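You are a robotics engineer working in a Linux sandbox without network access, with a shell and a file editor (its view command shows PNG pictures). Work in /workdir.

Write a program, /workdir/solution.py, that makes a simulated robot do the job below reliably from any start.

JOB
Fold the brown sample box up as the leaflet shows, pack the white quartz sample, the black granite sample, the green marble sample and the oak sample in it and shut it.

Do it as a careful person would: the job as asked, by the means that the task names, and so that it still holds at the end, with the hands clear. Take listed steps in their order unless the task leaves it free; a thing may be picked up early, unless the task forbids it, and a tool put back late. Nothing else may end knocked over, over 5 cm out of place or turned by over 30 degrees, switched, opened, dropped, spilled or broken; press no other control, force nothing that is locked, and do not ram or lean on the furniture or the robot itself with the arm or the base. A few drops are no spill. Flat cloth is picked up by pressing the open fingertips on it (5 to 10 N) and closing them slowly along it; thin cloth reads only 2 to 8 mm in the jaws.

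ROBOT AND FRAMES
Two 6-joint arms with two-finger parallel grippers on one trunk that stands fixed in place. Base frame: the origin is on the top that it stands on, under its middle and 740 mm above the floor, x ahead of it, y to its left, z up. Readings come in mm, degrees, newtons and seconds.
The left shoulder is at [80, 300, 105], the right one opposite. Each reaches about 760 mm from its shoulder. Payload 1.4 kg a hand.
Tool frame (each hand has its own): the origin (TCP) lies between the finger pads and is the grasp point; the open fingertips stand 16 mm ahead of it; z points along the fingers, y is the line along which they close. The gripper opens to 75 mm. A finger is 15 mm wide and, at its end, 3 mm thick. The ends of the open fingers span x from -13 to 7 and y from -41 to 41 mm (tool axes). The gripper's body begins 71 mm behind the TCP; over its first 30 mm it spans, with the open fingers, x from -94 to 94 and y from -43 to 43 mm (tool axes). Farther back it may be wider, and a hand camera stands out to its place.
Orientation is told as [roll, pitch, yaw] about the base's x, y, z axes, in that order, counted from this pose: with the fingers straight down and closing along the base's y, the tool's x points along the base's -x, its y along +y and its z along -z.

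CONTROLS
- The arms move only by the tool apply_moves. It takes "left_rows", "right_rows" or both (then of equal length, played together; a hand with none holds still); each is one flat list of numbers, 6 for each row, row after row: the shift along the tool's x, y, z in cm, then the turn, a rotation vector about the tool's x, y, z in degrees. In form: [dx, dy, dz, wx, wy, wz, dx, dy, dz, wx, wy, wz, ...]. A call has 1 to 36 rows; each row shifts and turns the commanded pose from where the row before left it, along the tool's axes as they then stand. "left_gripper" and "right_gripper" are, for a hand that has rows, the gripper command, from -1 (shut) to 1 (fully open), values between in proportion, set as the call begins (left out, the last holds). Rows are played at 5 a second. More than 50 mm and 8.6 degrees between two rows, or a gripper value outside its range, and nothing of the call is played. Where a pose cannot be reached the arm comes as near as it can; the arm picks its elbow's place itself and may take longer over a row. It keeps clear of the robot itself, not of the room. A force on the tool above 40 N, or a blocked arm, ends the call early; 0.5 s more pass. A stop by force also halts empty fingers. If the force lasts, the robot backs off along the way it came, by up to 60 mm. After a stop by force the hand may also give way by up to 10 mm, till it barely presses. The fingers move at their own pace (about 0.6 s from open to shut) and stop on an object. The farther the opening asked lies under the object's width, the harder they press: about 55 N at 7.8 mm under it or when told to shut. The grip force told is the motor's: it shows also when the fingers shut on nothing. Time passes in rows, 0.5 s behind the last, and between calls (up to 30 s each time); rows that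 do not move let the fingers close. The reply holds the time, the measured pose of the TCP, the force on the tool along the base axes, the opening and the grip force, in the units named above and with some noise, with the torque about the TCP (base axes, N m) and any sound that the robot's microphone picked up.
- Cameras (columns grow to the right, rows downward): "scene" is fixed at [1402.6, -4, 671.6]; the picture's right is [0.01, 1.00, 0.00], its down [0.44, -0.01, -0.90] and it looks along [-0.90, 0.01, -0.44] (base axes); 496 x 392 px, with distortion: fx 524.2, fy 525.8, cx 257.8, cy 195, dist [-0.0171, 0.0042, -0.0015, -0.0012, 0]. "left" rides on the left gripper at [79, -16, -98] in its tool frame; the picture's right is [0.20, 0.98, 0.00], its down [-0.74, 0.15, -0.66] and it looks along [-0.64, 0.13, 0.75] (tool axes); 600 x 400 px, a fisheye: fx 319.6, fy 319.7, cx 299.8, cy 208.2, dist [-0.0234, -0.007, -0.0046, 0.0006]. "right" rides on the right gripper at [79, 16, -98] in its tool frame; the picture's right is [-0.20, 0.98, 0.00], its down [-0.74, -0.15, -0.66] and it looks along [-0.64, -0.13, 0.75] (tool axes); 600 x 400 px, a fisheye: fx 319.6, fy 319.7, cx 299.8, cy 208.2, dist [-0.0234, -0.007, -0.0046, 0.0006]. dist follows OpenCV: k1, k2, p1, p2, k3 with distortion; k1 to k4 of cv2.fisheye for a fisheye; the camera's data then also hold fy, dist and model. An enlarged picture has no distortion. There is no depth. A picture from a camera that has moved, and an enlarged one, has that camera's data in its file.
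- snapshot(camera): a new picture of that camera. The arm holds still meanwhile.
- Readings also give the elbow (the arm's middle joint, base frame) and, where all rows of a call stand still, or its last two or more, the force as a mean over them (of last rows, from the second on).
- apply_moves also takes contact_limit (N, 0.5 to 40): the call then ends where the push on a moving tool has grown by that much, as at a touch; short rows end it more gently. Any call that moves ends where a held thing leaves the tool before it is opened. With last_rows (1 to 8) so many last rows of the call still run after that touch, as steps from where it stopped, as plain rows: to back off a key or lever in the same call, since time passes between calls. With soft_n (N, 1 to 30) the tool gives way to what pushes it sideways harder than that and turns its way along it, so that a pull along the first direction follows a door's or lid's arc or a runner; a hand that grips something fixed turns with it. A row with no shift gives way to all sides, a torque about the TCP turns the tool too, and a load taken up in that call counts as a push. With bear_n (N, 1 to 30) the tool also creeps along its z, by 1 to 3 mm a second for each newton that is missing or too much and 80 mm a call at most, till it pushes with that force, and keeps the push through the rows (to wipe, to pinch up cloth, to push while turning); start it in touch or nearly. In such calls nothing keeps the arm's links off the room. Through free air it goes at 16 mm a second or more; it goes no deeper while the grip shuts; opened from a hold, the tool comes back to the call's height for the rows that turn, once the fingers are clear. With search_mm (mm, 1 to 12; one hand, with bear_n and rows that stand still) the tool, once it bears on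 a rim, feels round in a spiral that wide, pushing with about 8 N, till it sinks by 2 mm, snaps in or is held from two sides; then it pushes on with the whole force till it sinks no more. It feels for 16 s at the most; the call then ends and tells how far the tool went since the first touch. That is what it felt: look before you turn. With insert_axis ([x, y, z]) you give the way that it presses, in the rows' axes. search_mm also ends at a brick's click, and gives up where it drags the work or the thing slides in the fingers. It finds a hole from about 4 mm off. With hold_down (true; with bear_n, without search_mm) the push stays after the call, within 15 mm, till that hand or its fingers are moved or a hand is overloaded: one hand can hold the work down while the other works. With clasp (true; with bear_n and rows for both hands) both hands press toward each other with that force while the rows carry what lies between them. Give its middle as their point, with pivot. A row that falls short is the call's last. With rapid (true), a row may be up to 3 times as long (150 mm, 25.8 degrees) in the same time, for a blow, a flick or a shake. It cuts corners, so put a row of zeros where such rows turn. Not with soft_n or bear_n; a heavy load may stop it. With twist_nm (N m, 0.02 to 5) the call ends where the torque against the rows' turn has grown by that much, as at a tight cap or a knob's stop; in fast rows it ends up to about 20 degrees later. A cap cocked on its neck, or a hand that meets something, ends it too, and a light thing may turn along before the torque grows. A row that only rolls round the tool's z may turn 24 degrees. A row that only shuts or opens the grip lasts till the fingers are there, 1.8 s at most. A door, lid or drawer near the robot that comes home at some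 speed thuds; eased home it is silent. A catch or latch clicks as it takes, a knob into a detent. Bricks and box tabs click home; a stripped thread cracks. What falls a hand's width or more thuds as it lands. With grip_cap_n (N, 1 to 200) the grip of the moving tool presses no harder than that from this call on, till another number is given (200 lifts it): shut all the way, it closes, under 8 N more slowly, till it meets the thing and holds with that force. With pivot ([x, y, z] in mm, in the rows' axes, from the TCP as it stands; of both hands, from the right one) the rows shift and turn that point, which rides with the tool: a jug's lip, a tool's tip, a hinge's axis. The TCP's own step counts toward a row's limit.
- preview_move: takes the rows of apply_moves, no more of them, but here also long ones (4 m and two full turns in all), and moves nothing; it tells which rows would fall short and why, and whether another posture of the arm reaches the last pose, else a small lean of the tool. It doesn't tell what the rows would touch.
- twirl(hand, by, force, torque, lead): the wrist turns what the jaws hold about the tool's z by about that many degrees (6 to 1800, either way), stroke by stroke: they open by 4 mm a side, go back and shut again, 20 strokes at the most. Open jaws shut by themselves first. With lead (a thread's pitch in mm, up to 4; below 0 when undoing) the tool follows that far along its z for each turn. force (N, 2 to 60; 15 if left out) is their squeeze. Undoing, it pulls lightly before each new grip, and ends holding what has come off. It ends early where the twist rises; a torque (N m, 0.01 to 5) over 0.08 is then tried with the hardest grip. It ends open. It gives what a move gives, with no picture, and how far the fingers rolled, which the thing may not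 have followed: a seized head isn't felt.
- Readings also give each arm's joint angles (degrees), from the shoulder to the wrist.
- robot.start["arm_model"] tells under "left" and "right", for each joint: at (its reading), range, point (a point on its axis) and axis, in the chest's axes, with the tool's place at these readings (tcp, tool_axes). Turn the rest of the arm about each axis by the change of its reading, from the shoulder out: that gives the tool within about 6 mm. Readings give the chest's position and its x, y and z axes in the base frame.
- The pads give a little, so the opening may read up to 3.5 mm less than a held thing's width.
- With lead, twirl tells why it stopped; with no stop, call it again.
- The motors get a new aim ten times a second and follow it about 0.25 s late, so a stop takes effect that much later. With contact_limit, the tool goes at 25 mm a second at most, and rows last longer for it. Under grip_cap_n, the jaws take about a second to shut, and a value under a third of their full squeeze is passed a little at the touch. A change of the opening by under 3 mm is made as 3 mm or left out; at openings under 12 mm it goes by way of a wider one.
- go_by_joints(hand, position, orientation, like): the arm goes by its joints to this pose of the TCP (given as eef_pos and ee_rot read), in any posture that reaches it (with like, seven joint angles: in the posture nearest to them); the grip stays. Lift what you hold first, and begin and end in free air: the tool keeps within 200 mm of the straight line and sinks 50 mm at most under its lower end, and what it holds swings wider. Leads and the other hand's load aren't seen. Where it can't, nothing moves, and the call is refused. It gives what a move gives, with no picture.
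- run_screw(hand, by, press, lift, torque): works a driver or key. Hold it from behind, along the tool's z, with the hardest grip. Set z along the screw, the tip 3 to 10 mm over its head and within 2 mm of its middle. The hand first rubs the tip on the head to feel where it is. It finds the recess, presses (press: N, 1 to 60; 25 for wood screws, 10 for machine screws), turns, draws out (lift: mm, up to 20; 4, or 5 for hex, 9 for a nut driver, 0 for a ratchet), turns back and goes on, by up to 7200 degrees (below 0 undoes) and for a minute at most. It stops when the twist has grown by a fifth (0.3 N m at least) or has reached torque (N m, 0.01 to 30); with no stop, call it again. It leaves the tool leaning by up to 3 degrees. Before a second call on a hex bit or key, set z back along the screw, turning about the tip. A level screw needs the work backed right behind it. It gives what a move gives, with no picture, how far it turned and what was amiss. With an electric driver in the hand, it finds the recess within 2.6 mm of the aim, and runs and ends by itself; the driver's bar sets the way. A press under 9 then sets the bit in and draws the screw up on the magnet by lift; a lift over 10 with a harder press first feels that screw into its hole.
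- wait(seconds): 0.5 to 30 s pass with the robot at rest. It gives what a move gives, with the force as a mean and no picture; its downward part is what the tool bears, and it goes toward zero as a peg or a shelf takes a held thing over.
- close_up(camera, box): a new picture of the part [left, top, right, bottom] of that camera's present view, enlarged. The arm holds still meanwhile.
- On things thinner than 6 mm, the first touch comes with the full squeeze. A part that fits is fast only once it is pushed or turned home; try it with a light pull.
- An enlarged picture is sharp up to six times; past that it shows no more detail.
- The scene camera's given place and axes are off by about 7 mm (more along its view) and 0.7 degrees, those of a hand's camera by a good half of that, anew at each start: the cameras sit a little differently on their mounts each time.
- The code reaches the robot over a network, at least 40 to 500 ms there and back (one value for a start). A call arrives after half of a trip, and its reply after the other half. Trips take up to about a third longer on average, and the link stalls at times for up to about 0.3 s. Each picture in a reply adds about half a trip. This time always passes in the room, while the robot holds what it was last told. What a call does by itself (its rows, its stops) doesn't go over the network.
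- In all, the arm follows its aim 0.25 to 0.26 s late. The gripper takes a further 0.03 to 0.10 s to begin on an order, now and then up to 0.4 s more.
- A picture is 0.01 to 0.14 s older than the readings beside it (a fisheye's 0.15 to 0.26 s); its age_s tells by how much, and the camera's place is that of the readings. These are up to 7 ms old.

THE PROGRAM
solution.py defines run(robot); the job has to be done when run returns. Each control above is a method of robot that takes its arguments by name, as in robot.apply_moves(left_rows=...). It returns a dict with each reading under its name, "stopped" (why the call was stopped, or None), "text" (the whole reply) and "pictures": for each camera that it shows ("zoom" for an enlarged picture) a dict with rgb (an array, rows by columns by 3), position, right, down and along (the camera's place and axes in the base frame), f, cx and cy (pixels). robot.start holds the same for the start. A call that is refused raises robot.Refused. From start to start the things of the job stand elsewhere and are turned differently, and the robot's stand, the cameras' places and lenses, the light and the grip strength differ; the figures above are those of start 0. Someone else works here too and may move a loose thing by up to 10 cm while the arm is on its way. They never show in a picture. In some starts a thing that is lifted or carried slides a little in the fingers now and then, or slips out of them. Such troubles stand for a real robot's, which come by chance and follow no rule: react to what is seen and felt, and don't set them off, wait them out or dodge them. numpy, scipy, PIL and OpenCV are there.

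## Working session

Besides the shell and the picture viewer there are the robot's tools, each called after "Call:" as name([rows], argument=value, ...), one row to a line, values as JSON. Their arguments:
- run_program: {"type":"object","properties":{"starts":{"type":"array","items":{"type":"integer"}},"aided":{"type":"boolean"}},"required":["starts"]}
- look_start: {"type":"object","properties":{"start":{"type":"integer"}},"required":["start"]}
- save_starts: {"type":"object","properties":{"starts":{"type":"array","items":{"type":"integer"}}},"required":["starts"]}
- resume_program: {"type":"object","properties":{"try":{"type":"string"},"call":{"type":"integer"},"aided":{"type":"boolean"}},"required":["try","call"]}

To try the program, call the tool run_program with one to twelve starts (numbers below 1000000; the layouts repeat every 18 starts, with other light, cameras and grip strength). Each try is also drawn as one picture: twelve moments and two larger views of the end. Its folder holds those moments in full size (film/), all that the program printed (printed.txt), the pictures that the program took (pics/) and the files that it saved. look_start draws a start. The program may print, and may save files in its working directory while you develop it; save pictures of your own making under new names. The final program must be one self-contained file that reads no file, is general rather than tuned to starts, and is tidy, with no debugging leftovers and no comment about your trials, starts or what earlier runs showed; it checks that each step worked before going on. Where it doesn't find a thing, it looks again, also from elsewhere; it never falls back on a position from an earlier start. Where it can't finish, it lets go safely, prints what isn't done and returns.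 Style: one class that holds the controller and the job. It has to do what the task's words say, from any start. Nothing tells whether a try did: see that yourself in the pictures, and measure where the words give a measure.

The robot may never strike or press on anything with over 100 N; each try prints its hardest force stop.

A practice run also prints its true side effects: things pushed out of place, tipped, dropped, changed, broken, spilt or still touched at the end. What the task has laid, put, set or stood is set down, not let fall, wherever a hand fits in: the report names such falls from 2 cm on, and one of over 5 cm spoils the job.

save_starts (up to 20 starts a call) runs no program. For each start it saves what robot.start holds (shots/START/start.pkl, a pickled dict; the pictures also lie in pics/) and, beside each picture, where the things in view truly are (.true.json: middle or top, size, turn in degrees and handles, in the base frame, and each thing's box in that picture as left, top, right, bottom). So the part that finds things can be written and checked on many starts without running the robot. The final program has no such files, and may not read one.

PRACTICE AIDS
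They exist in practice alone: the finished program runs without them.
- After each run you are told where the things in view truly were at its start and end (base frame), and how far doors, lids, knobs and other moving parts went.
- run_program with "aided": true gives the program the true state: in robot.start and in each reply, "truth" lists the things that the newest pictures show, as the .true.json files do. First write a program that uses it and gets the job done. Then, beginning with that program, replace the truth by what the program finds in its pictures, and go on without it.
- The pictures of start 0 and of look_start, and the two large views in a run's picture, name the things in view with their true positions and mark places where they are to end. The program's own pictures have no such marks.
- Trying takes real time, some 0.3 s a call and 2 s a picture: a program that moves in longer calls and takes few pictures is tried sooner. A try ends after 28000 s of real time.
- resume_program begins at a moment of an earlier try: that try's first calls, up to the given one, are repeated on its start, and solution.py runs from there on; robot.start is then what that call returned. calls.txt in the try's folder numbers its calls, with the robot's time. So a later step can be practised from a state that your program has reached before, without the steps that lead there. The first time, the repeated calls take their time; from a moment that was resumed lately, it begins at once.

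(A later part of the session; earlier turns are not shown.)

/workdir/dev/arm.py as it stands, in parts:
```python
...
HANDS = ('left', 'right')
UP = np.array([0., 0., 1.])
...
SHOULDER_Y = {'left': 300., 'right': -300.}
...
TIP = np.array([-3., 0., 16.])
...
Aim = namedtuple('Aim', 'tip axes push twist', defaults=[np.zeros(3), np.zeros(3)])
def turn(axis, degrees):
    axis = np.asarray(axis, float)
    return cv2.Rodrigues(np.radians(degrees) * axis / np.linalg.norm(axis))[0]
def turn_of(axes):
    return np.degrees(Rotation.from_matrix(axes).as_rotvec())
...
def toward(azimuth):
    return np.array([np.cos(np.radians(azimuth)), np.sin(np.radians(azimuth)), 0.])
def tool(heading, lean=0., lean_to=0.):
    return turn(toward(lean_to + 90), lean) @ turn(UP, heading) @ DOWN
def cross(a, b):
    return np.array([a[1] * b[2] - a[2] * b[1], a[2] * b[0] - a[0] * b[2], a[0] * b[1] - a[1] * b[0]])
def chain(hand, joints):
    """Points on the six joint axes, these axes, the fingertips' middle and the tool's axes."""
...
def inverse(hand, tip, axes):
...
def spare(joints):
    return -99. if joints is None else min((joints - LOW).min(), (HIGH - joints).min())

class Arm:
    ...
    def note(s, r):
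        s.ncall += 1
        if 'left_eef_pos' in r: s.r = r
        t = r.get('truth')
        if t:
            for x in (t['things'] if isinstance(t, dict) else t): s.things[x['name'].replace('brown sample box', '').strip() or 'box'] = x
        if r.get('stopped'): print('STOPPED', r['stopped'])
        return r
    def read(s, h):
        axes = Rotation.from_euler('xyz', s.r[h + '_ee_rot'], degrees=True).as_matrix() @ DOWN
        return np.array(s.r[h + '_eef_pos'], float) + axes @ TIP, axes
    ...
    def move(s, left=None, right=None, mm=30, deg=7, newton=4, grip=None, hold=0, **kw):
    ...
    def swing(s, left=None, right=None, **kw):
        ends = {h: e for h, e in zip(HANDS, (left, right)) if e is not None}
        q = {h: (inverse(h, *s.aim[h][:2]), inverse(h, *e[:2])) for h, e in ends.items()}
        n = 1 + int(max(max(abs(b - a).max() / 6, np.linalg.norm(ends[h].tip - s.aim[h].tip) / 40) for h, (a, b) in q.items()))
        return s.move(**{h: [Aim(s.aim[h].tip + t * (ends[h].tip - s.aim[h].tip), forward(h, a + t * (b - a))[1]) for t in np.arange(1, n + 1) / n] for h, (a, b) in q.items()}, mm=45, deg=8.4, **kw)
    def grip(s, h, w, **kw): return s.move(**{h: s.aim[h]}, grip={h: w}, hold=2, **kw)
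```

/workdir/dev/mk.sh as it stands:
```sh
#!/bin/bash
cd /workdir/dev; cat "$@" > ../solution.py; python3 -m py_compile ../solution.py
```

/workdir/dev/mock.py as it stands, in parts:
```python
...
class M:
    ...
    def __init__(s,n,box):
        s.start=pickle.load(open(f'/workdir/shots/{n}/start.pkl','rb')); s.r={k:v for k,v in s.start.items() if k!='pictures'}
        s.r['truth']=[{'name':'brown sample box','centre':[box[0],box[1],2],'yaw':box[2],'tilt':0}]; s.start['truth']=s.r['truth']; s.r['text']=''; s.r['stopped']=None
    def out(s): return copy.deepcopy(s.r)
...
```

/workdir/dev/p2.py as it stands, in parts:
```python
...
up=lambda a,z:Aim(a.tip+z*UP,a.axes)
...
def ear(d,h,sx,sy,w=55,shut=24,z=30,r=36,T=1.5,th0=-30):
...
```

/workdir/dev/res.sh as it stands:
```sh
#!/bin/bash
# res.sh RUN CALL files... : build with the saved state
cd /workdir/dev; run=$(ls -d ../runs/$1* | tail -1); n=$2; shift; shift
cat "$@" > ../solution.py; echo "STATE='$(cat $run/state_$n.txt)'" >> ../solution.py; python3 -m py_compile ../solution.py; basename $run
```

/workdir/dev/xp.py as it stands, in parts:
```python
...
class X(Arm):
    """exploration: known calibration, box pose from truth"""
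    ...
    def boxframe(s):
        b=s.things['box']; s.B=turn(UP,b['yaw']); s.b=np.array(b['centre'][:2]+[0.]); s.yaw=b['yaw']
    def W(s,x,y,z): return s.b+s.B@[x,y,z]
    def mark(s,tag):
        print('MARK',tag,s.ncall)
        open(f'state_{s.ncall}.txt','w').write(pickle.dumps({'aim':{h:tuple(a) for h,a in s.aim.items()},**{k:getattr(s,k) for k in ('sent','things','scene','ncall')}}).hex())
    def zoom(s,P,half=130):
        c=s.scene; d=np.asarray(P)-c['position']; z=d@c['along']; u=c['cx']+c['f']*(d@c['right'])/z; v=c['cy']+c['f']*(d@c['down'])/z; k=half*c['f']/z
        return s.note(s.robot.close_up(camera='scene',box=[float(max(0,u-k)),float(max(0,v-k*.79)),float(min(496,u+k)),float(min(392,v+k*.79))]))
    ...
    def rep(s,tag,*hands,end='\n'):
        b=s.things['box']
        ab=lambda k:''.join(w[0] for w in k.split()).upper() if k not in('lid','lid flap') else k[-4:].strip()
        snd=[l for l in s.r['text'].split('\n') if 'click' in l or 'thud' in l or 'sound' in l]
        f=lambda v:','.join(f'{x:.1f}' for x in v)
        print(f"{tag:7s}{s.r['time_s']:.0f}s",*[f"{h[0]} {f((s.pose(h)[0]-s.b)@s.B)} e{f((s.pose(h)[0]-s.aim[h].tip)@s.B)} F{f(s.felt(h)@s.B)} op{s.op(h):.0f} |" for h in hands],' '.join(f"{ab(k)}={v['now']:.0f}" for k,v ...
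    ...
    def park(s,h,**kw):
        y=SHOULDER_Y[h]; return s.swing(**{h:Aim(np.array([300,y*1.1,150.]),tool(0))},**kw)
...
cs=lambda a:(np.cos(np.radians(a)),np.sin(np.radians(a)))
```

```bash
cd /workdir/dev; cat > p5.py <<'E'
def wallgrip(h,b,yaw,tip=0,tau=25,z=22,lift=0,X=0):
    k=1 if h=='left' else -1
    B=turn(UP,yaw); T=turn([1,0,0],-tip); hinge=np.array([0,76.5,0.])
    return Aim(np.r_[b[:2],lift]+B@(hinge+T@(np.array([X,-73,z])-hinge)),B@T@tool(90+90*k,tau,90-90*k))
def take(d,h,tau=25):
    d.boxframe(); a=wallgrip(h,d.b,d.yaw,tau=tau)
    d.swing(**{h:up(a,70)},grip={h:36}); d.move(**{h:a},mm=15); d.grip(h,0); d.rep('grip',h)
def slide(d,h,a,b,tau=25,n=6):
    a,b=np.array(a,float),np.array(b,float)
    d.move(**{h:[wallgrip(h,p[:2],p[2],p[3],tau,lift=p[4]) for p in np.linspace(a,b,n+1)[1:]]},mm=14,deg=5); d.rep('slide',h)
def leave(d,h):
    d.grip(h,36); d.move(**{h:up(d.aim[h],70)}); d.rep('left',h); d.boxframe()
def lidframe(d,beta,lam=0):
    c,s=cs(beta); o=d.W(0,76.5+48*c,1.5+48*s); c,s=cs(beta+lam); return o,d.B@[0,c,s],d.B@[0,-s,c]
def wingpose(d,sx,beta,lam,th,e=22,Yg=228,tau=0,back=0,pre=0):
    o,S,N=lidframe(d,beta,lam); X=d.B[:,0]*sx; w=X*cs(th)[0]+N*cs(th)[1]
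    p=o+S*(Yg-124.5+back)+X*71.8+w*e; w=X*cs(th+pre)[0]+N*cs(th+pre)[1]
    z=-(S*cs(tau)[0]+w*cs(tau)[1]); x=-(w*cs(tau)[0]-S*cs(tau)[1])
    return Aim(p,np.stack([x,np.cross(z,x),z],1))
def wing(d,h,sx,eps=55,end=155,wait=6):
    d.boxframe(); be,la=d.things['back wall']['now'],d.things['lid']['now']
    P=lambda *a,**k:wingpose(d,sx,*a,**k)
    d.swing(**{h:up(P(be,la,0,e=28,back=70),30)},grip={h:40}); d.move(**{h:[P(be,la,0,e=28,back=70),P(be,la,0,e=26)]},mm=15); d.rep('at',h)
    d.grip(h,0); d.rep('grip',h)
    d.move(**{h:P(eps-la,la,0,e=26)},mm=10); d.rep('raised',h)
    for a,b in ((0,40),(40,90),(90,130),(130,end)):
        d.move(**{h:[P(eps-la,la,t,e=26) for t in np.linspace(a,b,5)[1:]]}); d.rep('roll',h)
    d.note(d.robot.wait(seconds=wait)); d.rep('held',h); d.zoom(d.W(0,150,100),170)
    d.move(**{h:[P(eps-la,la,t,e=26) for t in np.linspace(end,92,5)[1:]]}); d.grip(h,24); d.rep('open',h)
    d.move(**{h:[P(eps-la,la,92,e=26,back=80)]}); d.rep('off',h)
E
cat > e20.py <<'E'
def run(robot):
    d=X(robot); d.hide=('LFE','RFE','IW','WT','LS','RS','LBE','RBE')
    d.park('right'); take(d,'left',30); p=[*d.b[:2],d.yaw,0,0]
    q=[345,-70,102,0,0]; slide(d,'left',p,q,30)
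    for t in (20,40,60,75,40,0):
        p,q=q,[345,-70,102,t,-2*(t>0)]; slide(d,'left',p,q,30,3)
    p,q=q,[335,-60,128,0,0]; slide(d,'left',p,q,30); d.mark('raised'); d.zoom(d.W(0,100,50),220)
    wing(d,'right',-1); wing(d,'right',1); d.mark('wings'); d.zoom(d.W(0,100,50),220)
E
./res.sh 039 173 arm.py xp.py p2.py p5.py e20.py; sed -i "s/'yaw':box\[2\],'tilt':0}\]/'yaw':box[2],'tilt':0},{'name':'back wall','now':40},{'name':'lid','now':5},{'name':'lid flap','now':0}]/" mock.py; python3 mock.py 6 0 0 0
```

```text
039_start6
mock end: Traceback (most recent call last):
  File "/workdir/dev/mock.py", line 31, in <module>
    with contextlib.redirect_stdout(f): g['run'](m)
                                        ~~~~~~~~^^^
  File "solution.py", line 299, in run
    d.park('right'); take(d,'left',30); p=[*d.b[:2],d.yaw,0,0]
                     ~~~~^^^^^^^^^^^^^
  File "solution.py", line 273, in take
    d.swing(**{h:up(a,70)},grip={h:36}); d.move(**{h:a},mm=15); d.grip(h,0); d.rep('grip',h)
    ~~~~~~~^^^^^^^^^^^^^^^^^^^^^^^^^^^^
  File "solution.py", line 145, in swing
    n = 1 + int(max(max(abs(b - a).max() / 6, np.linalg.norm(ends[h].tip - s.aim[h].tip) / 40) for h, (a, b) in q.items()))
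                ~~~^^^^^^^^^^^^^^^^^^^^^^^^^^^^^^^^^^^^^^^^^^^^^^^^^^^^^^^^^^^^^^^^^^^^^^^^^^^^^^^^^^^^^^^^^^^^^^^^^^^^^^^
  File "solution.py", line 145, in <genexpr>
    n = 1 + int(max(max(abs(b - a).max() / 6, np.linalg.norm(ends[h].tip - s.aim[h].tip) / 40) for h, (a, b) in q.items()))
                            ~~^~~
TypeError: unsupported operand type(s) for -: 'NoneType' and 'float'
```

```bash
cd /workdir/dev; cat > t_g.py <<'E'
exec(open('arm.py').read())
def wg(b,yaw,tip,head,tau,X,z=22):
    B=turn(UP,yaw); T=turn([1,0,0],-tip); hinge=np.array([0,76.5,0.])
    return np.r_[b[:2],0]+B@(hinge+T@(np.array([X,-73,z])-hinge)),B@T@tool(head,tau,0)
for b,yaw in (((345,-70),102),((335,-60),128),((300,-100),128),((300,-100),100),((383,-60),83)):
    for h,k in (('left',1),('right',-1)):
        print(b,yaw,h,*[f"{head}/{tau}/{X}:"+','.join(f'{spare(inverse(h,*wg(b,yaw,t,head,tau*k,X*k))):.0f}' for t in (0,60)) for head,tau,X in ((90+90*k,30,0),(90+90*k,40,30),(90-90*k,0,0),(90-90*k,12,0),(90-90*k,12,20))])
E
python3 t_g.py
```

```text
(345, -70) 102 left 180/30/0:48,43 180/40/30:63,44 0/0/0:-26,-55 0/12/0:-24,-33 0/12/20:-22,-32
(345, -70) 102 right 0/30/0:34,23 0/40/30:34,20 180/0/0:11,5 180/12/0:15,14 180/12/20:18,17
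(335, -60) 128 left 180/30/0:60,25 180/40/30:55,26 0/0/0:-53,-35 0/12/0:-52,-34 0/12/20:-51,-31
(335, -60) 128 right 0/30/0:16,21 0/40/30:8,2 180/0/0:19,25 180/12/0:19,27 180/12/20:18,29
(300, -100) 128 left 180/30/0:60,17 180/40/30:56,23 0/0/0:-60,-99 0/12/0:-60,-24 0/12/20:-60,-22
(300, -100) 128 right 0/30/0:20,15 0/40/30:8,-16 180/0/0:26,20 180/12/0:25,22 180/12/20:24,24
(300, -100) 100 left 180/30/0:50,38 180/40/30:65,47 0/0/0:-31,-59 0/12/0:-29,-42 0/12/20:-27,-42
(300, -100) 100 right 0/30/0:40,19 0/40/30:37,15 180/0/0:10,-4 180/12/0:15,9 180/12/20:18,14
(383, -60) 83 left 180/30/0:25,48 180/40/30:39,38 0/0/0:-99,-9 0/12/0:-1,1 0/12/20:1,3
(383, -60) 83 right 0/30/0:42,34 0/40/30:50,24 180/0/0:-5,-18 180/12/0:-1,-4 180/12/20:1,-2
```

```bash
cd /workdir/dev; sed -i 's/d.swing(\*\*{h:up(a,70)},grip={h:36}); d.move(\*\*{h:a},mm=15)/d.swing(**{h:up(a,45)},grip={h:36}); d.move(**{h:a},mm=15)/; s/def wallgrip(h,b,yaw,tip=0,tau=25,z=22,lift=0,X=0)/def wallgrip(h,b,yaw,tip=0,tau=25,z=22,lift=0,X=15)/; s/np.array(\[X,-73,z\])/np.array([X*k,-73,z])/' p5.py; sed -i 's/,30)/,35)/g; s/,30,3)/,35,3)/' e20.py; ./res.sh 039 173 arm.py xp.py p2.py p5.py e20.py; python3 mock.py 6 0 0 0 2>&1 | tail
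```

```text
039_start6
after MARK raised  LIMIT right [ 40.   -9.8 105.9  91.3 -14.4 -52.9]
after at     0s r  LIMIT right [  94.4  -27.6  138.8   76.2  -44.5 -163.6]
after grip   0s r  LIMIT right [  88.6  -30.4  137.1   74.6  -41.8 -172. ]
after raised 0s r  LIMIT right [ 74.5 -33.2 132.1  71.8 -34.7 165.3]
after off    0s r  LIMIT right [ 84.9   5.9  81.8  91.4 -38.4  59.7]
after roll   0s r  LIMIT right [ 73.7   3.9  98.4  67.8 -34.6 125.6]
after held   0s r  LIMIT right [ 75.3   1.9 102.3  67.1 -34.8 141.1]
after open   0s r  LIMIT right [ 79.8  18.8  61.8  93.7 -35.2  88.8]
mock end: MARK wings 213
```

Call:
resume_program(try="runs/039_start6", call=173, aided=true)

```text
start 6: the program ran to its end; ended at 340 s after 14 calls; force stops 0; side effects: sample box front is still touched; sample box inner is still touched; sample box flap is still touched; picture: runs/041_start6/film.png
truly, at the start (base frame, mm): brown sample box middle [239.0, -90.0, 2.0], turned 73.0 degrees; white quartz sample middle [400.0, 159.0, 14.0], turned -176.0 degrees; brown sample box inside top [237.0, -89.0, 3.0], turned 73.0 degrees; black granite sample middle [308.0, 244.0, 14.0], turned -176.0 degrees; green marble sample middle [321.0, 148.0, 14.0], turned -168.0 degrees; oak sample middle [388.0, 254.0, 14.0], turned -175.0 degrees; blue sample tray middle [354.0, 201.0, 6.0], turned -172.0 degrees; brown sample box left front ear middle [307.0, -216.0, 2.0], turned to -0.0 degrees (shut 90.0, open 0.0); brown sample box inner wall middle [387.0, -135.0, 2.0], turned to -0.0 degrees (shut 90.0, open 0.0); brown sample box wall top middle [361.0, -127.0, 2.0], turned to -0.0 degrees (shut 90.0, open 0.0); brown sample box front wall middle [335.0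, -119.0, 2.0], turned to -0.0 degrees (shut 90.0, open 0.0); brown sample box left side middle [209.0, -186.0, 2.0], turned to -0.0 degrees (shut 90.0, open 0.0); brown sample box right front ear middle [366.0, -24.0, 2.0], turned to -0.0 degrees (shut 90.0, open 0.0); brown sample box right side middle [268.0, 6.0, 2.0], turned to -0.0 degrees (shut 90.0, open 0.0); brown sample box left back ear middle [114.0, -157.0, 2.0], turned to 0.0 degrees (shut 90.0, open 0.0); brown sample box right back ear middle [172.0, 35.0, 2.0], turned to 0.0 degrees (shut 90.0, open 0.0)
truly, at the end (base frame, mm): brown sample box middle [337.0, -62.0, 3.0], turned 127.0 degrees; white quartz sample middle [400.0, 159.0, 14.0], turned -176.0 degrees; brown sample box inside top [335.0, -64.0, 4.0], turned 127.0 degrees; black granite sample middle [308.0, 244.0, 14.0], turned -176.0 degrees; green marble sample middle [321.0, 148.0, 14.0], turned -168.0 degrees; oak sample middle [388.0, 254.0, 14.0], turned -175.0 degrees; brown sample box right front ear middle [366.0, 20.0, 27.0], turned to 89.6 degrees (shut 90.0, open 0.0); brown sample box inner wall middle [393.0, -20.0, 28.0], turned to 102.1 degrees (shut 90.0, open 0.0); brown sample box front wall middle [398.0, -16.0, 26.0], turned to 89.9 degrees (shut 90.0, open 0.0); brown sample box wall top middle [395.0, -18.0, 51.0], turned to 78.3 degrees (shut 90.0, open 0.0); brown sample box left front ear middle [424.0, -56.0, 26.0], turned to 89.6 degrees (shut 90.0, open 0.0); brown sample box right side middle [290.0, -1.0, 27.0], turned to 88.7 degrees (shut 90.0, open 0.0); brown sample box left lid wing middle [234.0, -254.0, 14.0], turned to 0.1 degrees (shut 90.0, open 0.0); brown sample box left side middle [383.0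, -124.0, 26.0], turned to 88.9 degrees (shut 90.0, open 0.0); brown sample box right back ear middle [240.0, -71.0, 28.0], turned to 69.2 degrees (shut 90.0, open 0.0); brown sample box lid flap middle [110.0, -235.0, 30.0], turned to 0.0 degrees (shut 90.0, open 0.0)
truly, parts that move: brown sample box left front ear turns from 90 (shut) to 0 (open) degrees: -0 at the start, -0 to 90 on the way, 89.6 at the end; brown sample box inner wall turns from 90 (shut) to 0 (open) degrees: -0 at the start, -0 to 102.1 on the way, 102.1 at the end; brown sample box wall top turns from 90 (shut) to 0 (open) degrees: -0 at the start, -0 to 86.7 on the way, 78.3 at the end; brown sample box front wall turns from 90 (shut) to 0 (open) degrees: -0 at the start, -0 to 90.6 on the way, 89.9 at the end; brown sample box left side turns from 90 (shut) to 0 (open) degrees: -0 at the start, -0 to 89 on the way, 88.9 at the end; brown sample box right front ear turns from 90 (shut) to 0 (open) degrees: -0 at the start, -0 to 89.6 on the way, 89.6 at the end; brown sample box right side turns from 90 (shut) to 0 (open) degrees: -0 at the start, -0 to 89 on the way, 88.7 at the end; brown sample box left back ear turns from 90 (shut) to 0 (open) degrees: 0 at the start, 0 to 73.8 on the way, 73.8 at the end
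grip   321s l 16.3,-73.6,20.1 e1.3,-0.6,-1.9 F-0.0,0.2,0.4 op9 | FW=90 | 383 -61 2 83 0
slide  323s l 24.5,-29.9,21.0 e1.1,-2.2,-1.0 F0.1,0.3,0.4 op9 | FW=90 | 348 -72 2 102 0
slide  325s l 16.6,-12.2,72.8 e-1.4,-0.2,3.0 F-0.1,-0.9,-0.9 op9 | FW=90 BW=10 | 338 -75 32 102 17
slide  326s l 2.8,18.4,127.6 e-4.6,-0.4,16.6 F-1.6,-4.9,-4.2 op9 | FW=90 BW=11 lid=25 | 321 -82 68 100 36
slide  328s l -13.9,62.1,169.5 e-6.8,1.0,31.0 F-2.4,-8.3,-5.4 op11 | FW=91 BW=11 lid=43 RLW=2 | 294 -90 97 99 54
slide  330s l -25.9,99.1,194.4 e-6.3,1.9,46.3 F-1.4,-5.2,-8.0 op11 | FW=91 BW=12 lid=60 RLW=3 | 281 -98 119 101 72
slide  332s l -1.2,10.2,137.1 e-8.6,-8.6,26.1 F-0.3,-1.2,-3.7 op9 | FW=90 BW=12 lid=28 RLW=3 | 334 -89 76 101 40
slide  335s l 22.9,-27.9,22.9 e-0.4,-0.3,0.9 F0.0,0.0,-0.2 op9 | FW=90 BW=-3 lid=28 RLW=3 | 344 -73 4 102 1
slide  336s l 55.0,6.2,21.7 e-1.4,-0.5,-0.3 F0.5,0.2,0.5 op9 | FW=90 BW=-2 lid=28 RLW=3 | 337 -62 3 127 1
MARK raised 185
LIMIT right [-86.   -8.5 144.7  91.5  47.6 -55.5]
["right hand out of reach, approached as far as the arm can: row 11 (row 11: the arm would meet the robot's body; short by 10.0 mm and 6.0 degrees)"]
```

```bash
cd /workdir/dev; cat > e20.py <<'E'
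def run(robot):
    d=X(robot); d.hide=('LFE','RFE','IW','WT','LS','RS')
    d.park('right'); take(d,'left',35); p=[*d.b[:2],d.yaw,0,0]
    q=[345,-70,102,0,0]; slide(d,'left',p,q,35); d.move(left=d.aim['left']._replace(push=-6*UP))
    for sx in (-1,1): ear(d,'right',sx,1,shut=13,th0=45)
    d.park('right'); d.mark('ears')
    for t in (20,40,60,75,40,0):
        p,q=q,[345,-70,102,t,-2*(t>0)]; slide(d,'left',p,q,35,3)
    p,q=q,[335,-60,128,0,0]; slide(d,'left',p,q,35); d.mark('raised'); d.zoom(d.W(0,100,50),220)
    wing(d,'right',-1); wing(d,'right',1); d.mark('wings'); d.zoom(d.W(0,100,50),220)
E
./res.sh 039 173 arm.py xp.py p2.py p5.py e20.py
```

```text
039_start6
```

Call:
resume_program(try="runs/039_start6", call=173, aided=true)

```text
start 6: the program ran to its end; ended at 335 s after 12 calls; force stops 0; side effects: sample box front is still touched; sample box inner is still touched; picture: runs/042_start6/film.png
truly, at the start (base frame, mm): brown sample box middle [239.0, -90.0, 2.0], turned 73.0 degrees; white quartz sample middle [400.0, 159.0, 14.0], turned -176.0 degrees; brown sample box inside top [237.0, -89.0, 3.0], turned 73.0 degrees; black granite sample middle [308.0, 244.0, 14.0], turned -176.0 degrees; green marble sample middle [321.0, 148.0, 14.0], turned -168.0 degrees; oak sample middle [388.0, 254.0, 14.0], turned -175.0 degrees; blue sample tray middle [354.0, 201.0, 6.0], turned -172.0 degrees; brown sample box left front ear middle [307.0, -216.0, 2.0], turned to -0.0 degrees (shut 90.0, open 0.0); brown sample box inner wall middle [387.0, -135.0, 2.0], turned to -0.0 degrees (shut 90.0, open 0.0); brown sample box wall top middle [361.0, -127.0, 2.0], turned to -0.0 degrees (shut 90.0, open 0.0); brown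 sample box front wall middle [335.0, -119.0, 2.0], turned to -0.0 degrees (shut 90.0, open 0.0); brown sample box left side middle [209.0, -186.0, 2.0], turned to -0.0 degrees (shut 90.0, open 0.0); brown sample box right front ear middle [366.0, -24.0, 2.0], turned to -0.0 degrees (shut 90.0, open 0.0); brown sample box right side middle [268.0, 6.0, 2.0], turned to -0.0 degrees (shut 90.0, open 0.0); brown sample box left back ear middle [114.0, -157.0, 2.0], turned to 0.0 degrees (shut 90.0, open 0.0); brown sample box right back ear middle [172.0, 35.0, 2.0], turned to 0.0 degrees (shut 90.0, open 0.0)
truly, at the end (base frame, mm): brown sample box middle [350.0, -68.0, 2.0], turned 103.0 degrees; white quartz sample middle [400.0, 159.0, 14.0], turned -176.0 degrees; brown sample box inside top [349.0, -69.0, 3.0], turned 103.0 degrees; black granite sample middle [308.0, 244.0, 14.0], turned -176.0 degrees; green marble sample middle [321.0, 148.0, 14.0], turned -168.0 degrees; oak sample middle [388.0, 254.0, 14.0], turned -175.0 degrees; brown sample box inner wall middle [419.0, -52.0, 26.0], turned to 96.1 degrees (shut 90.0, open 0.0); brown sample box front wall middle [425.0, -51.0, 26.0], turned to 89.5 degrees (shut 90.0, open 0.0); brown sample box wall top middle [422.0, -52.0, 50.0], turned to 84.5 degrees (shut 90.0, open 0.0); brown sample box right back ear middle [258.0, -37.0, 27.0], turned to 68.5 degrees (shut 90.0, open 0.0); brown sample box right side middle [333.0, 7.0, 26.0], turned to 88.9 degrees (shut 90.0, open 0.0); brown sample box back wall middle [252.0, -91.0, 2.0], turned to -0.5 degrees (shut 90.0, open 0.0); brown sample box right lid wing middle [136.0, -26.0, 2.0], turned to 0.1 degrees (shut 90.0, open 0.0); brown sample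 box lid middle [159.0, -113.0, 2.0], turned to -0.1 degrees (shut 90.0, open 0.0); brown sample box left side middle [368.0, -143.0, 26.0], turned to 89.2 degrees (shut 90.0, open 0.0); brown sample box left back ear middle [288.0, -135.0, 27.0], turned to 83.0 degrees (shut 90.0, open 0.0)
truly, parts that move: brown sample box left front ear turns from 90 (shut) to 0 (open) degrees: -0 at the start, -0 to 89.6 on the way, 89.6 at the end; brown sample box inner wall turns from 90 (shut) to 0 (open) degrees: -0 at the start, -0 to 96.1 on the way, 96.1 at the end; brown sample box wall top turns from 90 (shut) to 0 (open) degrees: -0 at the start, -0 to 84.5 on the way, 84.5 at the end; brown sample box front wall turns from 90 (shut) to 0 (open) degrees: -0 at the start, -0 to 89.6 on the way, 89.5 at the end; brown sample box left side turns from 90 (shut) to 0 (open) degrees: -0 at the start, -0 to 89.2 on the way, 89.2 at the end; brown sample box right front ear turns from 90 (shut) to 0 (open) degrees: -0 at the start, -0 to -0 on the way, -0 at the end; brown sample box right side turns from 90 (shut) to 0 (open) degrees: -0 at the start, -0 to 88.9 on the way, 88.9 at the end; brown sample box left back ear turns from 90 (shut) to 0 (open) degrees: 0 at the start, 0 to 157.2 on the way, 83 at the end
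grip   321s l 16.4,-73.0,19.1 e1.4,-0.0,-2.9 F0.1,0.2,0.7 op9 | FW=90 LBE=74 RBE=68 | 382 -62 2 84 0
slide  322s l 23.7,-28.8,19.5 e0.3,-1.2,-2.5 F0.3,0.3,0.9 op9 | FW=90 LBE=74 RBE=68 | 347 -72 2 102 0
sweep  328s FW=90 LBE=132 RBE=68 | 347 -72 2 102 0 finger -18 -29 op 55 [-1.  -0.3 -0.8]
pinch  330s FW=90 LBE=157 RBE=68 | 347 -72 2 102 0 finger -8 -33 op 13 [ 0.4 -0.3 -1. ]
off    332s FW=90 LBE=83 RBE=68 | 347 -72 2 102 0 finger -26 -24 op 45 [-0.1 -0.2  1. ]
['right hand out of reach, approached as far as the arm can: row 7 (row 7: the arm would meet the other arm; short by 9.0 mm and 1.0 degrees)']
```

```bash
cd /workdir/dev; cat > e21.py <<'E'
def run(robot):
    d=Arm(robot); rng=np.random.default_rng(1); out=[]
    def rnd(h,p):
        for _ in range(200):
            R=tool(rng.uniform(-180,180),rng.uniform(0,50),rng.uniform(-180,180))
            if spare(inverse(h,p,R))>8: return R
    def rows(poses):
        o=[]
        for (p0,R0),(p1,R1) in zip(poses,poses[1:]): o+=list(R0.T@(p1-R1@TIP-p0+R0@TIP)/10)+list(turn_of(R0.T@R1))
        return [float(v) for v in o]
    t0=time.time()
    while len(out)<700:
        kind=['arms','arms','pole','self'][len(out)%4]
        if kind=='arms':
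            c=np.array([rng.uniform(150,400),rng.uniform(-150,150),rng.uniform(0,100)]); u=toward(90+rng.uniform(-80,80))+[0,0,rng.uniform(-.3,.3)]
            ps={'left':[c+u*t for t in np.linspace(170,-5,30)],'right':[c-u*t for t in np.linspace(170,-5,30)]}
        else:
            h=HANDS[rng.integers(2)]; k=SHOULDER_Y[h]/300; z=rng.uniform(0,160)
            if kind=='pole': u=toward(rng.uniform(-40,70)*k); ps={h:[u*t+z*UP for t in np.linspace(290,30,30)]}
            else: u=toward(rng.uniform(-90,20)*k); ps={h:[[60,300*k,z]+u*t for t in np.linspace(290,60,30)]}
        path={}
        for h,P in ps.items():
            R=rnd(h,P[10])
            if R is None: break
            path[h]=[(p,R) for p in P]
        else:
            ok=[min(spare(inverse(h,*path[h][i])) for h in path)>2 for i in range(30)]
            n=ok.index(False) if False in ok else 30
            if n<15: continue
            a={h+'_rows':rows([d.sent[h]]+path[h][:n]) for h in path}
            try: r=robot.preview_move(**a)
            except robot.Refused as e: print('REF',e); continue
            txt=[l for l in r['text'].split('\n') if not l.startswith(('left_','right_','chest','time'))]
            if len(out)<4: print(kind,txt)
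            out.append((kind,{h:path[h][:n] for h in path},txt))
    pickle.dump(out,open('probe.pkl','wb')); print(time.time()-t0)
E
./mk.sh arm.py e21.py
```

```text
(no output)
```

Call:
run_program(starts=[6], aided=true)

```text
start 6: the program ran to its end; ended at 121 s after 700 calls; force stops 0; side effects: none; picture: runs/043_start6/film.png
truly, at the start (base frame, mm): brown sample box middle [239.0, -90.0, 2.0], turned 73.0 degrees; white quartz sample middle [400.0, 159.0, 14.0], turned -176.0 degrees; brown sample box inside top [237.0, -89.0, 3.0], turned 73.0 degrees; black granite sample middle [308.0, 244.0, 14.0], turned -176.0 degrees; green marble sample middle [321.0, 148.0, 14.0], turned -168.0 degrees; oak sample middle [388.0, 254.0, 14.0], turned -175.0 degrees; blue sample tray middle [354.0, 201.0, 6.0], turned -172.0 degrees; brown sample box left front ear middle [307.0, -216.0, 2.0], turned to -0.0 degrees (shut 90.0, open 0.0); brown sample box inner wall middle [387.0, -135.0, 2.0], turned to -0.0 degrees (shut 90.0, open 0.0); brown sample box wall top middle [361.0, -127.0, 2.0], turned to -0.0 degrees (shut 90.0, open 0.0); brown sample box front wall middle [335.0, -119.0, 2.0], turned to -0.0 degrees (shut 90.0, open 0.0); brown sample box left side middle [209.0, -186.0, 2.0], turned to -0.0 degrees (shut 90.0, open 0.0); brown sample box right front ear middle [366.0, -24.0, 2.0], turned to -0.0 degrees (shut 90.0, open 0.0); brown sample box right side middle [268.0, 6.0, 2.0], turned to -0.0 degrees (shut 90.0, open 0.0); brown sample box left back ear middle [114.0, -157.0, 2.0], turned to 0.0 degrees (shut 90.0, open 0.0); brown sample box right back ear middle [172.0, 35.0, 2.0], turned to 0.0 degrees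 (shut 90.0, open 0.0)
truly, at the end (base frame, mm): brown sample box middle [239.0, -90.0, 2.0], turned 73.0 degrees; white quartz sample middle [400.0, 159.0, 14.0], turned -176.0 degrees; brown sample box inside top [237.0, -89.0, 3.0], turned 73.0 degrees; black granite sample middle [308.0, 244.0, 14.0], turned -176.0 degrees; green marble sample middle [321.0, 148.0, 14.0], turned -168.0 degrees; oak sample middle [388.0, 254.0, 14.0], turned -175.0 degrees; blue sample tray middle [354.0, 201.0, 6.0], turned -172.0 degrees; brown sample box left front ear middle [307.0, -216.0, 2.0], turned to -0.0 degrees (shut 90.0, open 0.0); brown sample box inner wall middle [387.0, -135.0, 2.0], turned to -0.0 degrees (shut 90.0, open 0.0); brown sample box wall top middle [361.0, -127.0, 2.0], turned to -0.0 degrees (shut 90.0, open 0.0); brown sample box front wall middle [335.0, -119.0, 2.0], turned to -0.0 degrees (shut 90.0, open 0.0); brown sample box left side middle [209.0, -186.0, 2.0], turned to -0.0 degrees (shut 90.0, open 0.0); brown sample box right front ear middle [366.0, -24.0, 2.0], turned to -0.0 degrees (shut 90.0, open 0.0); brown sample box right side middle [268.0, 6.0, 2.0], turned to -0.0 degrees (shut 90.0, open 0.0); brown sample box left back ear middle [114.0, -157.0, 2.0], turned to 0.0 degrees (shut 90.0, open 0.0); brown sample box right back ear middle [172.0, 35.0, 2.0], turned to 0.0 degrees (shut 90.0, open 0.0)
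truly, parts that move: brown sample box left front ear turns from 90 (shut) to 0 (open) degrees: -0 at the start, -0 to -0 on the way, -0 at the end; brown sample box inner wall turns from 90 (shut) to 0 (open) degrees: -0 at the start, -0 to -0 on the way, -0 at the end; brown sample box wall top turns from 90 (shut) to 0 (open) degrees: -0 at the start, -0 to -0 on the way, -0 at the end; brown sample box front wall turns from 90 (shut) to 0 (open) degrees: -0 at the start, -0 to -0 on the way, -0 at the end; brown sample box left side turns from 90 (shut) to 0 (open) degrees: -0 at the start, -0 to -0 on the way, -0 at the end; brown sample box right front ear turns from 90 (shut) to 0 (open) degrees: -0 at the start, -0 to -0 on the way, -0 at the end; brown sample box right side turns from 90 (shut) to 0 (open) degrees: -0 at the start, -0 to -0 on the way, -0 at the end; brown sample box left back ear turns from 90 (shut) to 0 (open) degrees: 0 at the start, 0 to 0 on the way, 0 at the end
arms ['left hand would fall short: row 18 (row 18: the arm would meet the other arm; short by 5.0 mm and 0.0 degrees; another posture of the arm reaches the last pose)']
arms ['left hand would fall short: row 17 (row 17: the arm would meet the other arm; short by 6.0 mm and 0.0 degrees; another posture of the arm reaches the last pose)']
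pole ["left hand would fall short: row 23, 24, 25, 26, 27, 28, 29, 30 (row 23: the arm would meet the robot's body; short by 4.0 mm and 0.0 degrees; no clear posture reaches the last pose from here)"]
self ['every row is in reach']
319.9930729866028
```

```bash
cd /workdir/dev; cp ../runs/043_start6/probe.pkl . ; cat > t_col.py <<'E'
exec(open('arm.py').read())
import re,collections
from scipy.optimize import least_squares
D=pickle.load(open('probe.pkl','rb')); S=[]; cnt=collections.Counter()
def frames(h,p,R):
    q=inverse(h,p,R); P,A,tip,R=chain(h,q); side=A[1]; x0=-A[4]; k=SHOULDER_Y[h]/300
    up=(P[2]-P[1])/264; f=(P[3]-P[2])/np.linalg.norm(P[3]-P[2]); l=(P[4]-P[3])/74
    F=lambda o,x,y,z:np.c_[x,y,z,o]
    return np.array([F(P[0],np.cross(side,UP),side,UP),F(P[1],np.cross(side,up),side,up),F(P[2],np.cross(side,f),side,f),F(P[4],x0,side,l),F(tip,R[:,0],R[:,1],R[:,2]),F(tip,R[:,0],-k*R[:,1],R[:,2])])
for kind,path,txt in D:
    t=' '.join(txt); m=re.findall(r'\(row (\d+): (.*?); short by ([\d.]+) mm',t); n=len(list(path.values())[0])
    if m:
        k,why,by=min((int(a),b,float(c)) for a,b,c in m); cnt[kind,why,k>1]+=1
        if k<=2 or 'meet' not in why: continue
        P={h:(v[k-1][0]+(v[k-2][0]-v[k-1][0])*.5,v[k-1][1]) for h,v in path.items()}; S.append((kind,why,1,P))
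    else: cnt[kind,'ok']+=1; S.append((kind,'',0,{h:v[-1] for h,v in path.items()}))
print(cnt)
home={h:(np.array([397,SHOULDER_Y[h],100.]),tool(0)) for h in HANDS}
FR={h:np.array([frames(h,*s[3].get(h,home[h])) for s in S]) for h in HANDS}; hit=np.array([s[2] for s in S],bool)
# frame, a(3), b(3), r
names='base upper elbow fore j4 j5 body bar1 bar2 cam f1 f2 f3 f4'.split()
C=np.array([[0,0,0,-90,0,0,20,50],[1,0,0,0,0,0,264,36],[2,0,-25,0,0,25,0,40],[2,-55,0,25,0,0,252,32],[3,0,-15,-74,0,15,-74,38],[3,-65,0,0,15,0,0,36],[4,-41,0,-180,-41,0,-110,34],
 [4,-120,25,-102,35,25,-102,22],[4,-120,-25,-102,35,-25,-102,22],[5,30,8,-110,82,16,-116,18],[4,3,42,0,3,48,-75,10],[4,3,-42,0,3,-48,-75,10],[4,-3,42,0,-85,48,-75,10],[4,-3,-42,0,-85,-48,-75,10]],float)
POLE=np.array([[0,0,0,0,0,800,25],[0,0,0,0,0,50,48.]])
def seg(a0,a1,b0,b1):
    u,v,w=a1-a0,b1-b0,a0-b0; dot=lambda x,y:(x*y).sum(-1)
    a,b,c,d,e=dot(u,u),dot(u,v),dot(v,v),dot(u,w),dot(v,w)
    s=np.clip((b*e-c*d)/(a*c-b*b+1e-6),0,1); t=np.clip((b*s+e)/c,0,1); s=np.clip((b*t-d)/a,0,1)
    return np.linalg.norm(w+s[...,None]*u-t[...,None]*v,axis=-1)
def gaps(C,POLE,detail=False):
    fi=C[:,0].astype(int); r=C[:,7]
    E={h:[np.einsum('nkij,kj->nki',FR[h][:,fi],np.c_[C[:,a:a+3],np.ones(len(C))]) for a in (1,4)] for h in HANDS}
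    L,R=E['left'],E['right']; out=[]; lab=[]
    g=seg(L[0][:,:,None],L[1][:,:,None],R[0][:,None],R[1][:,None])-r[:,None]-r; out.append(g.reshape(len(g),-1)); lab+=[a+'-'+b for a in names for b in names]
    for h in HANDS:
        A=E[h]; g=seg(A[0][:,:,None],A[1][:,:,None],POLE[:,:3],POLE[:,3:6])-r[:,None]-POLE[:,6]; out.append(g.reshape(len(g),-1)); lab+=[a+'-pole%d'%b for a in names for b in range(len(POLE))]
        g=seg(A[0][:,5:,None],A[1][:,5:,None],A[0][:,None,:2],A[1][:,None,:2])-r[5:,None]-r[:2]; out.append(g.reshape(len(g),-1)); lab+=[a+'-own'+b for a in names[5:] for b in names[:2]]
    g=np.concatenate(out,1)
    return (g.min(1),np.array(lab)[g.argmin(1)]) if detail else g.min(1)
def unpack(x):
    c=C.copy(); c[:,1:]+=x[:C[:,1:].size].reshape(len(C),7); p=POLE.copy(); p[:,6]+=x[-4:-2]; p[1,5]+=x[-2]
    for a,b in ((7,8),(10,11),(12,13)): c[b]=c[a]*[1,1,-1,1,1,-1,1,1]
    return c,p
def res(x):
    g=gaps(*unpack(x)); return np.r_[np.where(hit,g,np.minimum(g,0)),x*.15]
x=np.zeros(C[:,1:].size+4); g,l=gaps(C,POLE,1); print('init',np.percentile(g[hit],[2,10,50,90,98]))
x=least_squares(res,x,loss='soft_l1',f_scale=4,max_nfev=25).x; c,p=unpack(x); g,l=gaps(c,p,1)
print('fit',np.percentile(g[hit],[0,2,10,50,90,98,100]),'free',np.percentile(g[~hit],[0,2,10]))
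for n,v in zip(names,c): print(n,v.round().astype(int).tolist(),sum(n in k.split('-') for k in l[hit]))
print(p); print([(k,round(v),S[i][1][-9:]) for i,(k,v) in enumerate(zip(l,g)) if hit[i] and abs(v)>12])
E
python3 t_col.py
```

```text
Counter({('arms', 'ok'): 175, ('pole', "the arm would meet the robot's body", True): 128, ('self', "the arm would meet the robot's body", True): 110, ('arms', "the arm would meet the robot's body", False): 77, ('arms', 'the arm would meet the other arm', True): 73, ('self', 'ok'): 53, ('pole', 'ok'): 31, ('arms', 'joint 6 at its end (1 is at the shoulder)', False): 14, ('pole', "the arm would meet the robot's body", False): 13, ('arms', "the arm would meet the robot's body", True): 6, ('self', "the arm would meet the robot's body", False): 6, ('self', 'joint 6 at its end (1 is at the shoulder)', False): 5, ('arms', 'the arm would meet the other arm', False): 4, ('pole', 'joint 6 at its end (1 is at the shoulder)', False): 2, ('arms', 'joint 4 at its end (1 is at the shoulder)', False): 1, ('self', 'joint 4 at its end (1 is at the shoulder)', False): 1, ('pole', 'joint 4 at its end (1 is at the shoulder)', False): 1})
init [-51.9 -39.7 -10.5  12.7  23.8]
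fit [-24.7  -7.5  -5.    0.5   7.8  22.6  37.1] free [-8.8 -5.6 -2. ]
base [0, -4, 5, -90, -5, 4, 27, 44] 0
upper [1, -4, -2, -6, -35, 0, 262, 51] 2
elbow [2, 2, -40, 15, 0, 25, 0, 61] 1
fore [2, -55, -11, 25, -6, -13, 253, -3] 3
j4 [3, -4, -11, -69, -16, 35, -86, 4] 6
j5 [3, -125, -5, 9, 24, 9, 0, 2] 23
body [4, -28, -24, -183, -51, -11, -114, 2] 10
bar1 [4, -187, 32, -117, 38, 19, -108, 1] 35
bar2 [4, -187, -32, -117, 38, -19, -108, 1] 33
cam [5, 42, 14, -120, 99, 22, -121, 5] 70
f1 [4, 10, 43, -20, 0, 65, -96, 1] 54
f2 [4, 10, -43, -20, 0, -65, -96, 1] 56
f3 [4, 1, 40, -9, -118, 65, -93, 1] 45
f4 [4, 1, -40, -9, -118, -65, -93, 1] 41
[[  0.    0.    0.    0.    0.  800.    6.1]
 [  0.    0.    0.    0.    0.   54.9  48. ]]
[(np.str_('f1-bar1'), 25, 'other arm'), (np.str_('f2-ownupper'), 34, "ot's body"), (np.str_('f1-f1'), 21, 'other arm'), (np.str_('f2-ownupper'), 20, "ot's body"), (np.str_('f2-pole1'), -12, "ot's body"), (np.str_('cam-ownupper'), 37, "ot's body"), (np.str_('f1-ownupper'), 21, "ot's body"), (np.str_('f3-pole1'), 16, "ot's body"), (np.str_('bar2-j5'), 19, 'other arm'), (np.str_('bar1-pole0'), 13, "ot's body"), (np.str_('cam-pole0'), 23, "ot's body"), (np.str_('f1-ownupper'), 29, "ot's body"), (np.str_('cam-pole0'), 15, "ot's body"), (np.str_('cam-pole0'), 19, "ot's body"), (np.str_('cam-j5'), 24, 'other arm'), (np.str_('f4-bar2'), 15, 'other arm'), (np.str_('bar2-ownupper'), -25, "ot's body"), (np.str_('cam-ownupper'), 24, "ot's body"), (np.str_('bar1-cam'), 14, 'other arm'), (np.str_('j5-j5'), 14, 'other arm')]
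```

```bash
cd /workdir/dev; cat > /tmp/q.py <<'E'
import pickle,numpy as np,collections
D=pickle.load(open('probe.pkl','rb')); k=0
for kind,path,txt in D:
    if kind=='arms' and 'meet' not in ' '.join(txt) and 'joint' not in ' '.join(txt):
        k+=1
        if k<14: print(len(path['left']),np.linalg.norm(path['left'][-1][0]-path['right'][-1][0]).round(),txt)
k=0
for kind,path,txt in D:
    if kind=='arms' and 'row 1:' in ' '.join(txt):
        k+=1
        if k<4: print(path['left'][0][0].round(),path['right'][0][0].round(),[t[:40]+t[-170:] for t in txt])
E
python3 /tmp/q.py
```

```text
30 10.0 ['every row is in reach']
30 10.0 ['every row is in reach']
30 10.0 ['every row is in reach']
30 10.0 ['every row is in reach']
28 14.0 ['every row is in reach']
30 10.0 ['every row is in reach']
30 10.0 ['every row is in reach']
30 10.0 ['every row is in reach']
19 123.0 ['every row is in reach']
29 2.0 ['every row is in reach']
30 10.0 ['every row is in reach']
30 10.0 ['every row is in reach']
30 10.0 ['every row is in reach']
[411.   2.  50.] [ 79. -73.  51.] ['right hand would fall short: row 1, 2, 39, 20, 21, 22, 23, 24, 25, 26, 27 (row 1: joint 6 at its end (1 is at the shoulder); short by 180.0 mm and 80.0 degrees; another posture of the arm reaches the last pose)']
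[ 92. 143.  -8.] [ 286. -137.   37.] ["left hand would fall short: row 1, 2 (roleft hand would fall short: row 1, 2 (row 1: the arm would meet the robot's body; short by 37.0 mm and 14.0 degrees; another posture of the arm reaches the last pose)", 'right hand would fall short: row 9 (row right hand would fall short: row 9 (row 9: the arm would meet the other arm; short by 6.0 mm and 0.0 degrees; another posture of the arm reaches the last pose)']
[263.   7.  16.] [  60. -266.    0.] ["right hand would fall short: row 1, 2, 3 short: row 1, 2, 3, 4, 5, 6, 7, 8, 9, 10 (row 1: the arm would meet the robot's body; short by 95.0 mm and 6.0 degrees; another posture of the arm reaches the last pose)"]
```

```bash
cd /workdir/dev; cat > e21.py <<'E'
def run(robot):
    d=Arm(robot); rng=np.random.default_rng(2); out=[]
    def rnd(h,p,m=45):
        for _ in range(200):
            R=tool(rng.uniform(-180,180),rng.uniform(0,m),rng.uniform(-180,180))
            if spare(inverse(h,p,R))>8: return R
    def rows(poses):
        o=[]
        for (p0,R0),(p1,R1) in zip(poses,poses[1:]): o+=list(R0.T@(p1-R1@TIP-p0+R0@TIP)/10)+list(turn_of(R0.T@R1))
        return [float(v) for v in o]
    for i in range(20):
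        g=HANDS[i%2]; h=HANDS[1-i%2]; k=SHOULDER_Y[h]/300
        while True:
            c=np.array([rng.uniform(230,380),rng.uniform(-70,70),110]); R=rnd(g,c,35)
            if R is not None: break
        d.swing(**{h:Aim(np.array([330,330*k,130.]),tool(0))},grip={h:0}); d.swing(**{g:Aim(c,R)},grip={g:0},hold=2)
        st=d.read(g); m=0
        while m<30:
            u=toward(k*90+rng.uniform(-70,70)); z=rng.uniform(-40,60)*UP; side=np.cross(UP,u)*rng.uniform(-40,40)
            P=[c+u*t+z+side for t in np.linspace(290,0,35)]; R=rnd(h,P[18])
            if R is None: continue
            ok=[spare(inverse(h,p,R))>2 for p in P]; n=ok.index(False) if False in ok else 35
            if n<22: continue
            path=[(p,R) for p in P[:n]]
            r=robot.preview_move(**{h+'_rows':rows([d.sent[h]]+path)}); m+=1
            out.append((h,path,st,[l for l in r['text'].split('\n') if 'row' in l]))
    pickle.dump(out,open('probe2.pkl','wb'))
E
./mk.sh arm.py e21.py
```

```text
(no output)
```

Call:
run_program(starts=[6], aided=true)

```text
start 6: the program ran to its end; ended at 299 s after 640 calls; force stops 0; side effects: none; picture: runs/044_start6/film.png
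truly, at the start (base frame, mm): brown sample box middle [239.0, -90.0, 2.0], turned 73.0 degrees; white quartz sample middle [400.0, 159.0, 14.0], turned -176.0 degrees; brown sample box inside top [237.0, -89.0, 3.0], turned 73.0 degrees; black granite sample middle [308.0, 244.0, 14.0], turned -176.0 degrees; green marble sample middle [321.0, 148.0, 14.0], turned -168.0 degrees; oak sample middle [388.0, 254.0, 14.0], turned -175.0 degrees; blue sample tray middle [354.0, 201.0, 6.0], turned -172.0 degrees; brown sample box left front ear middle [307.0, -216.0, 2.0], turned to -0.0 degrees (shut 90.0, open 0.0); brown sample box inner wall middle [387.0, -135.0, 2.0], turned to -0.0 degrees (shut 90.0, open 0.0); brown sample box wall top middle [361.0, -127.0, 2.0], turned to -0.0 degrees (shut 90.0, open 0.0); brown sample box front wall middle [335.0, -119.0, 2.0], turned to -0.0 degrees (shut 90.0, open 0.0); brown sample box left side middle [209.0, -186.0, 2.0], turned to -0.0 degrees (shut 90.0, open 0.0); brown sample box right front ear middle [366.0, -24.0, 2.0], turned to -0.0 degrees (shut 90.0, open 0.0); brown sample box right side middle [268.0, 6.0, 2.0], turned to -0.0 degrees (shut 90.0, open 0.0); brown sample box left back ear middle [114.0, -157.0, 2.0], turned to 0.0 degrees (shut 90.0, open 0.0); brown sample box right back ear middle [172.0, 35.0, 2.0], turned to 0.0 degrees (shut 90.0, open 0.0)
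truly, at the end (base frame, mm): brown sample box middle [239.0, -90.0, 2.0], turned 73.0 degrees; white quartz sample middle [400.0, 159.0, 14.0], turned -176.0 degrees; brown sample box inside top [237.0, -89.0, 3.0], turned 73.0 degrees; black granite sample middle [308.0, 244.0, 14.0], turned -176.0 degrees; green marble sample middle [321.0, 148.0, 14.0], turned -168.0 degrees; oak sample middle [388.0, 254.0, 14.0], turned -175.0 degrees; brown sample box right side middle [268.0, 6.0, 2.0], turned to -0.0 degrees (shut 90.0, open 0.0); brown sample box right back ear middle [172.0, 35.0, 2.0], turned to 0.0 degrees (shut 90.0, open 0.0); brown sample box back wall middle [142.0, -60.0, 2.0], turned to -0.0 degrees (shut 90.0, open 0.0); brown sample box right front ear middle [366.0, -24.0, 2.0], turned to -0.0 degrees (shut 90.0, open 0.0); brown sample box front wall middle [335.0, -119.0, 2.0], turned to -0.0 degrees (shut 90.0, open 0.0); blue sample tray middle [354.0, 201.0, 6.0], turned -172.0 degrees; brown sample box wall top middle [361.0, -127.0, 2.0], turned to -0.0 degrees (shut 90.0, open 0.0); brown sample box left side middle [209.0, -186.0, 2.0], turned to -0.0 degrees (shut 90.0, open 0.0); brown sample box right lid wing middle [74.0, 55.0, 2.0], turned to 0.0 degrees (shut 90.0, open 0.0); brown sample box left back ear middle [114.0, -157.0, 2.0], turned to 0.0 degrees (shut 90.0, open 0.0)
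truly, parts that move: brown sample box left front ear turns from 90 (shut) to 0 (open) degrees: -0 at the start, -0 to -0 on the way, -0 at the end; brown sample box inner wall turns from 90 (shut) to 0 (open) degrees: -0 at the start, -0 to -0 on the way, -0 at the end; brown sample box wall top turns from 90 (shut) to 0 (open) degrees: -0 at the start, -0 to -0 on the way, -0 at the end; brown sample box front wall turns from 90 (shut) to 0 (open) degrees: -0 at the start, -0 to -0 on the way, -0 at the end; brown sample box left side turns from 90 (shut) to 0 (open) degrees: -0 at the start, -0 to -0 on the way, -0 at the end; brown sample box right front ear turns from 90 (shut) to 0 (open) degrees: -0 at the start, -0 to -0 on the way, -0 at the end; brown sample box right side turns from 90 (shut) to 0 (open) degrees: -0 at the start, -0 to -0 on the way, -0 at the end; brown sample box left back ear turns from 90 (shut) to 0 (open) degrees: 0 at the start, 0 to 0 on the way, 0 at the end
```

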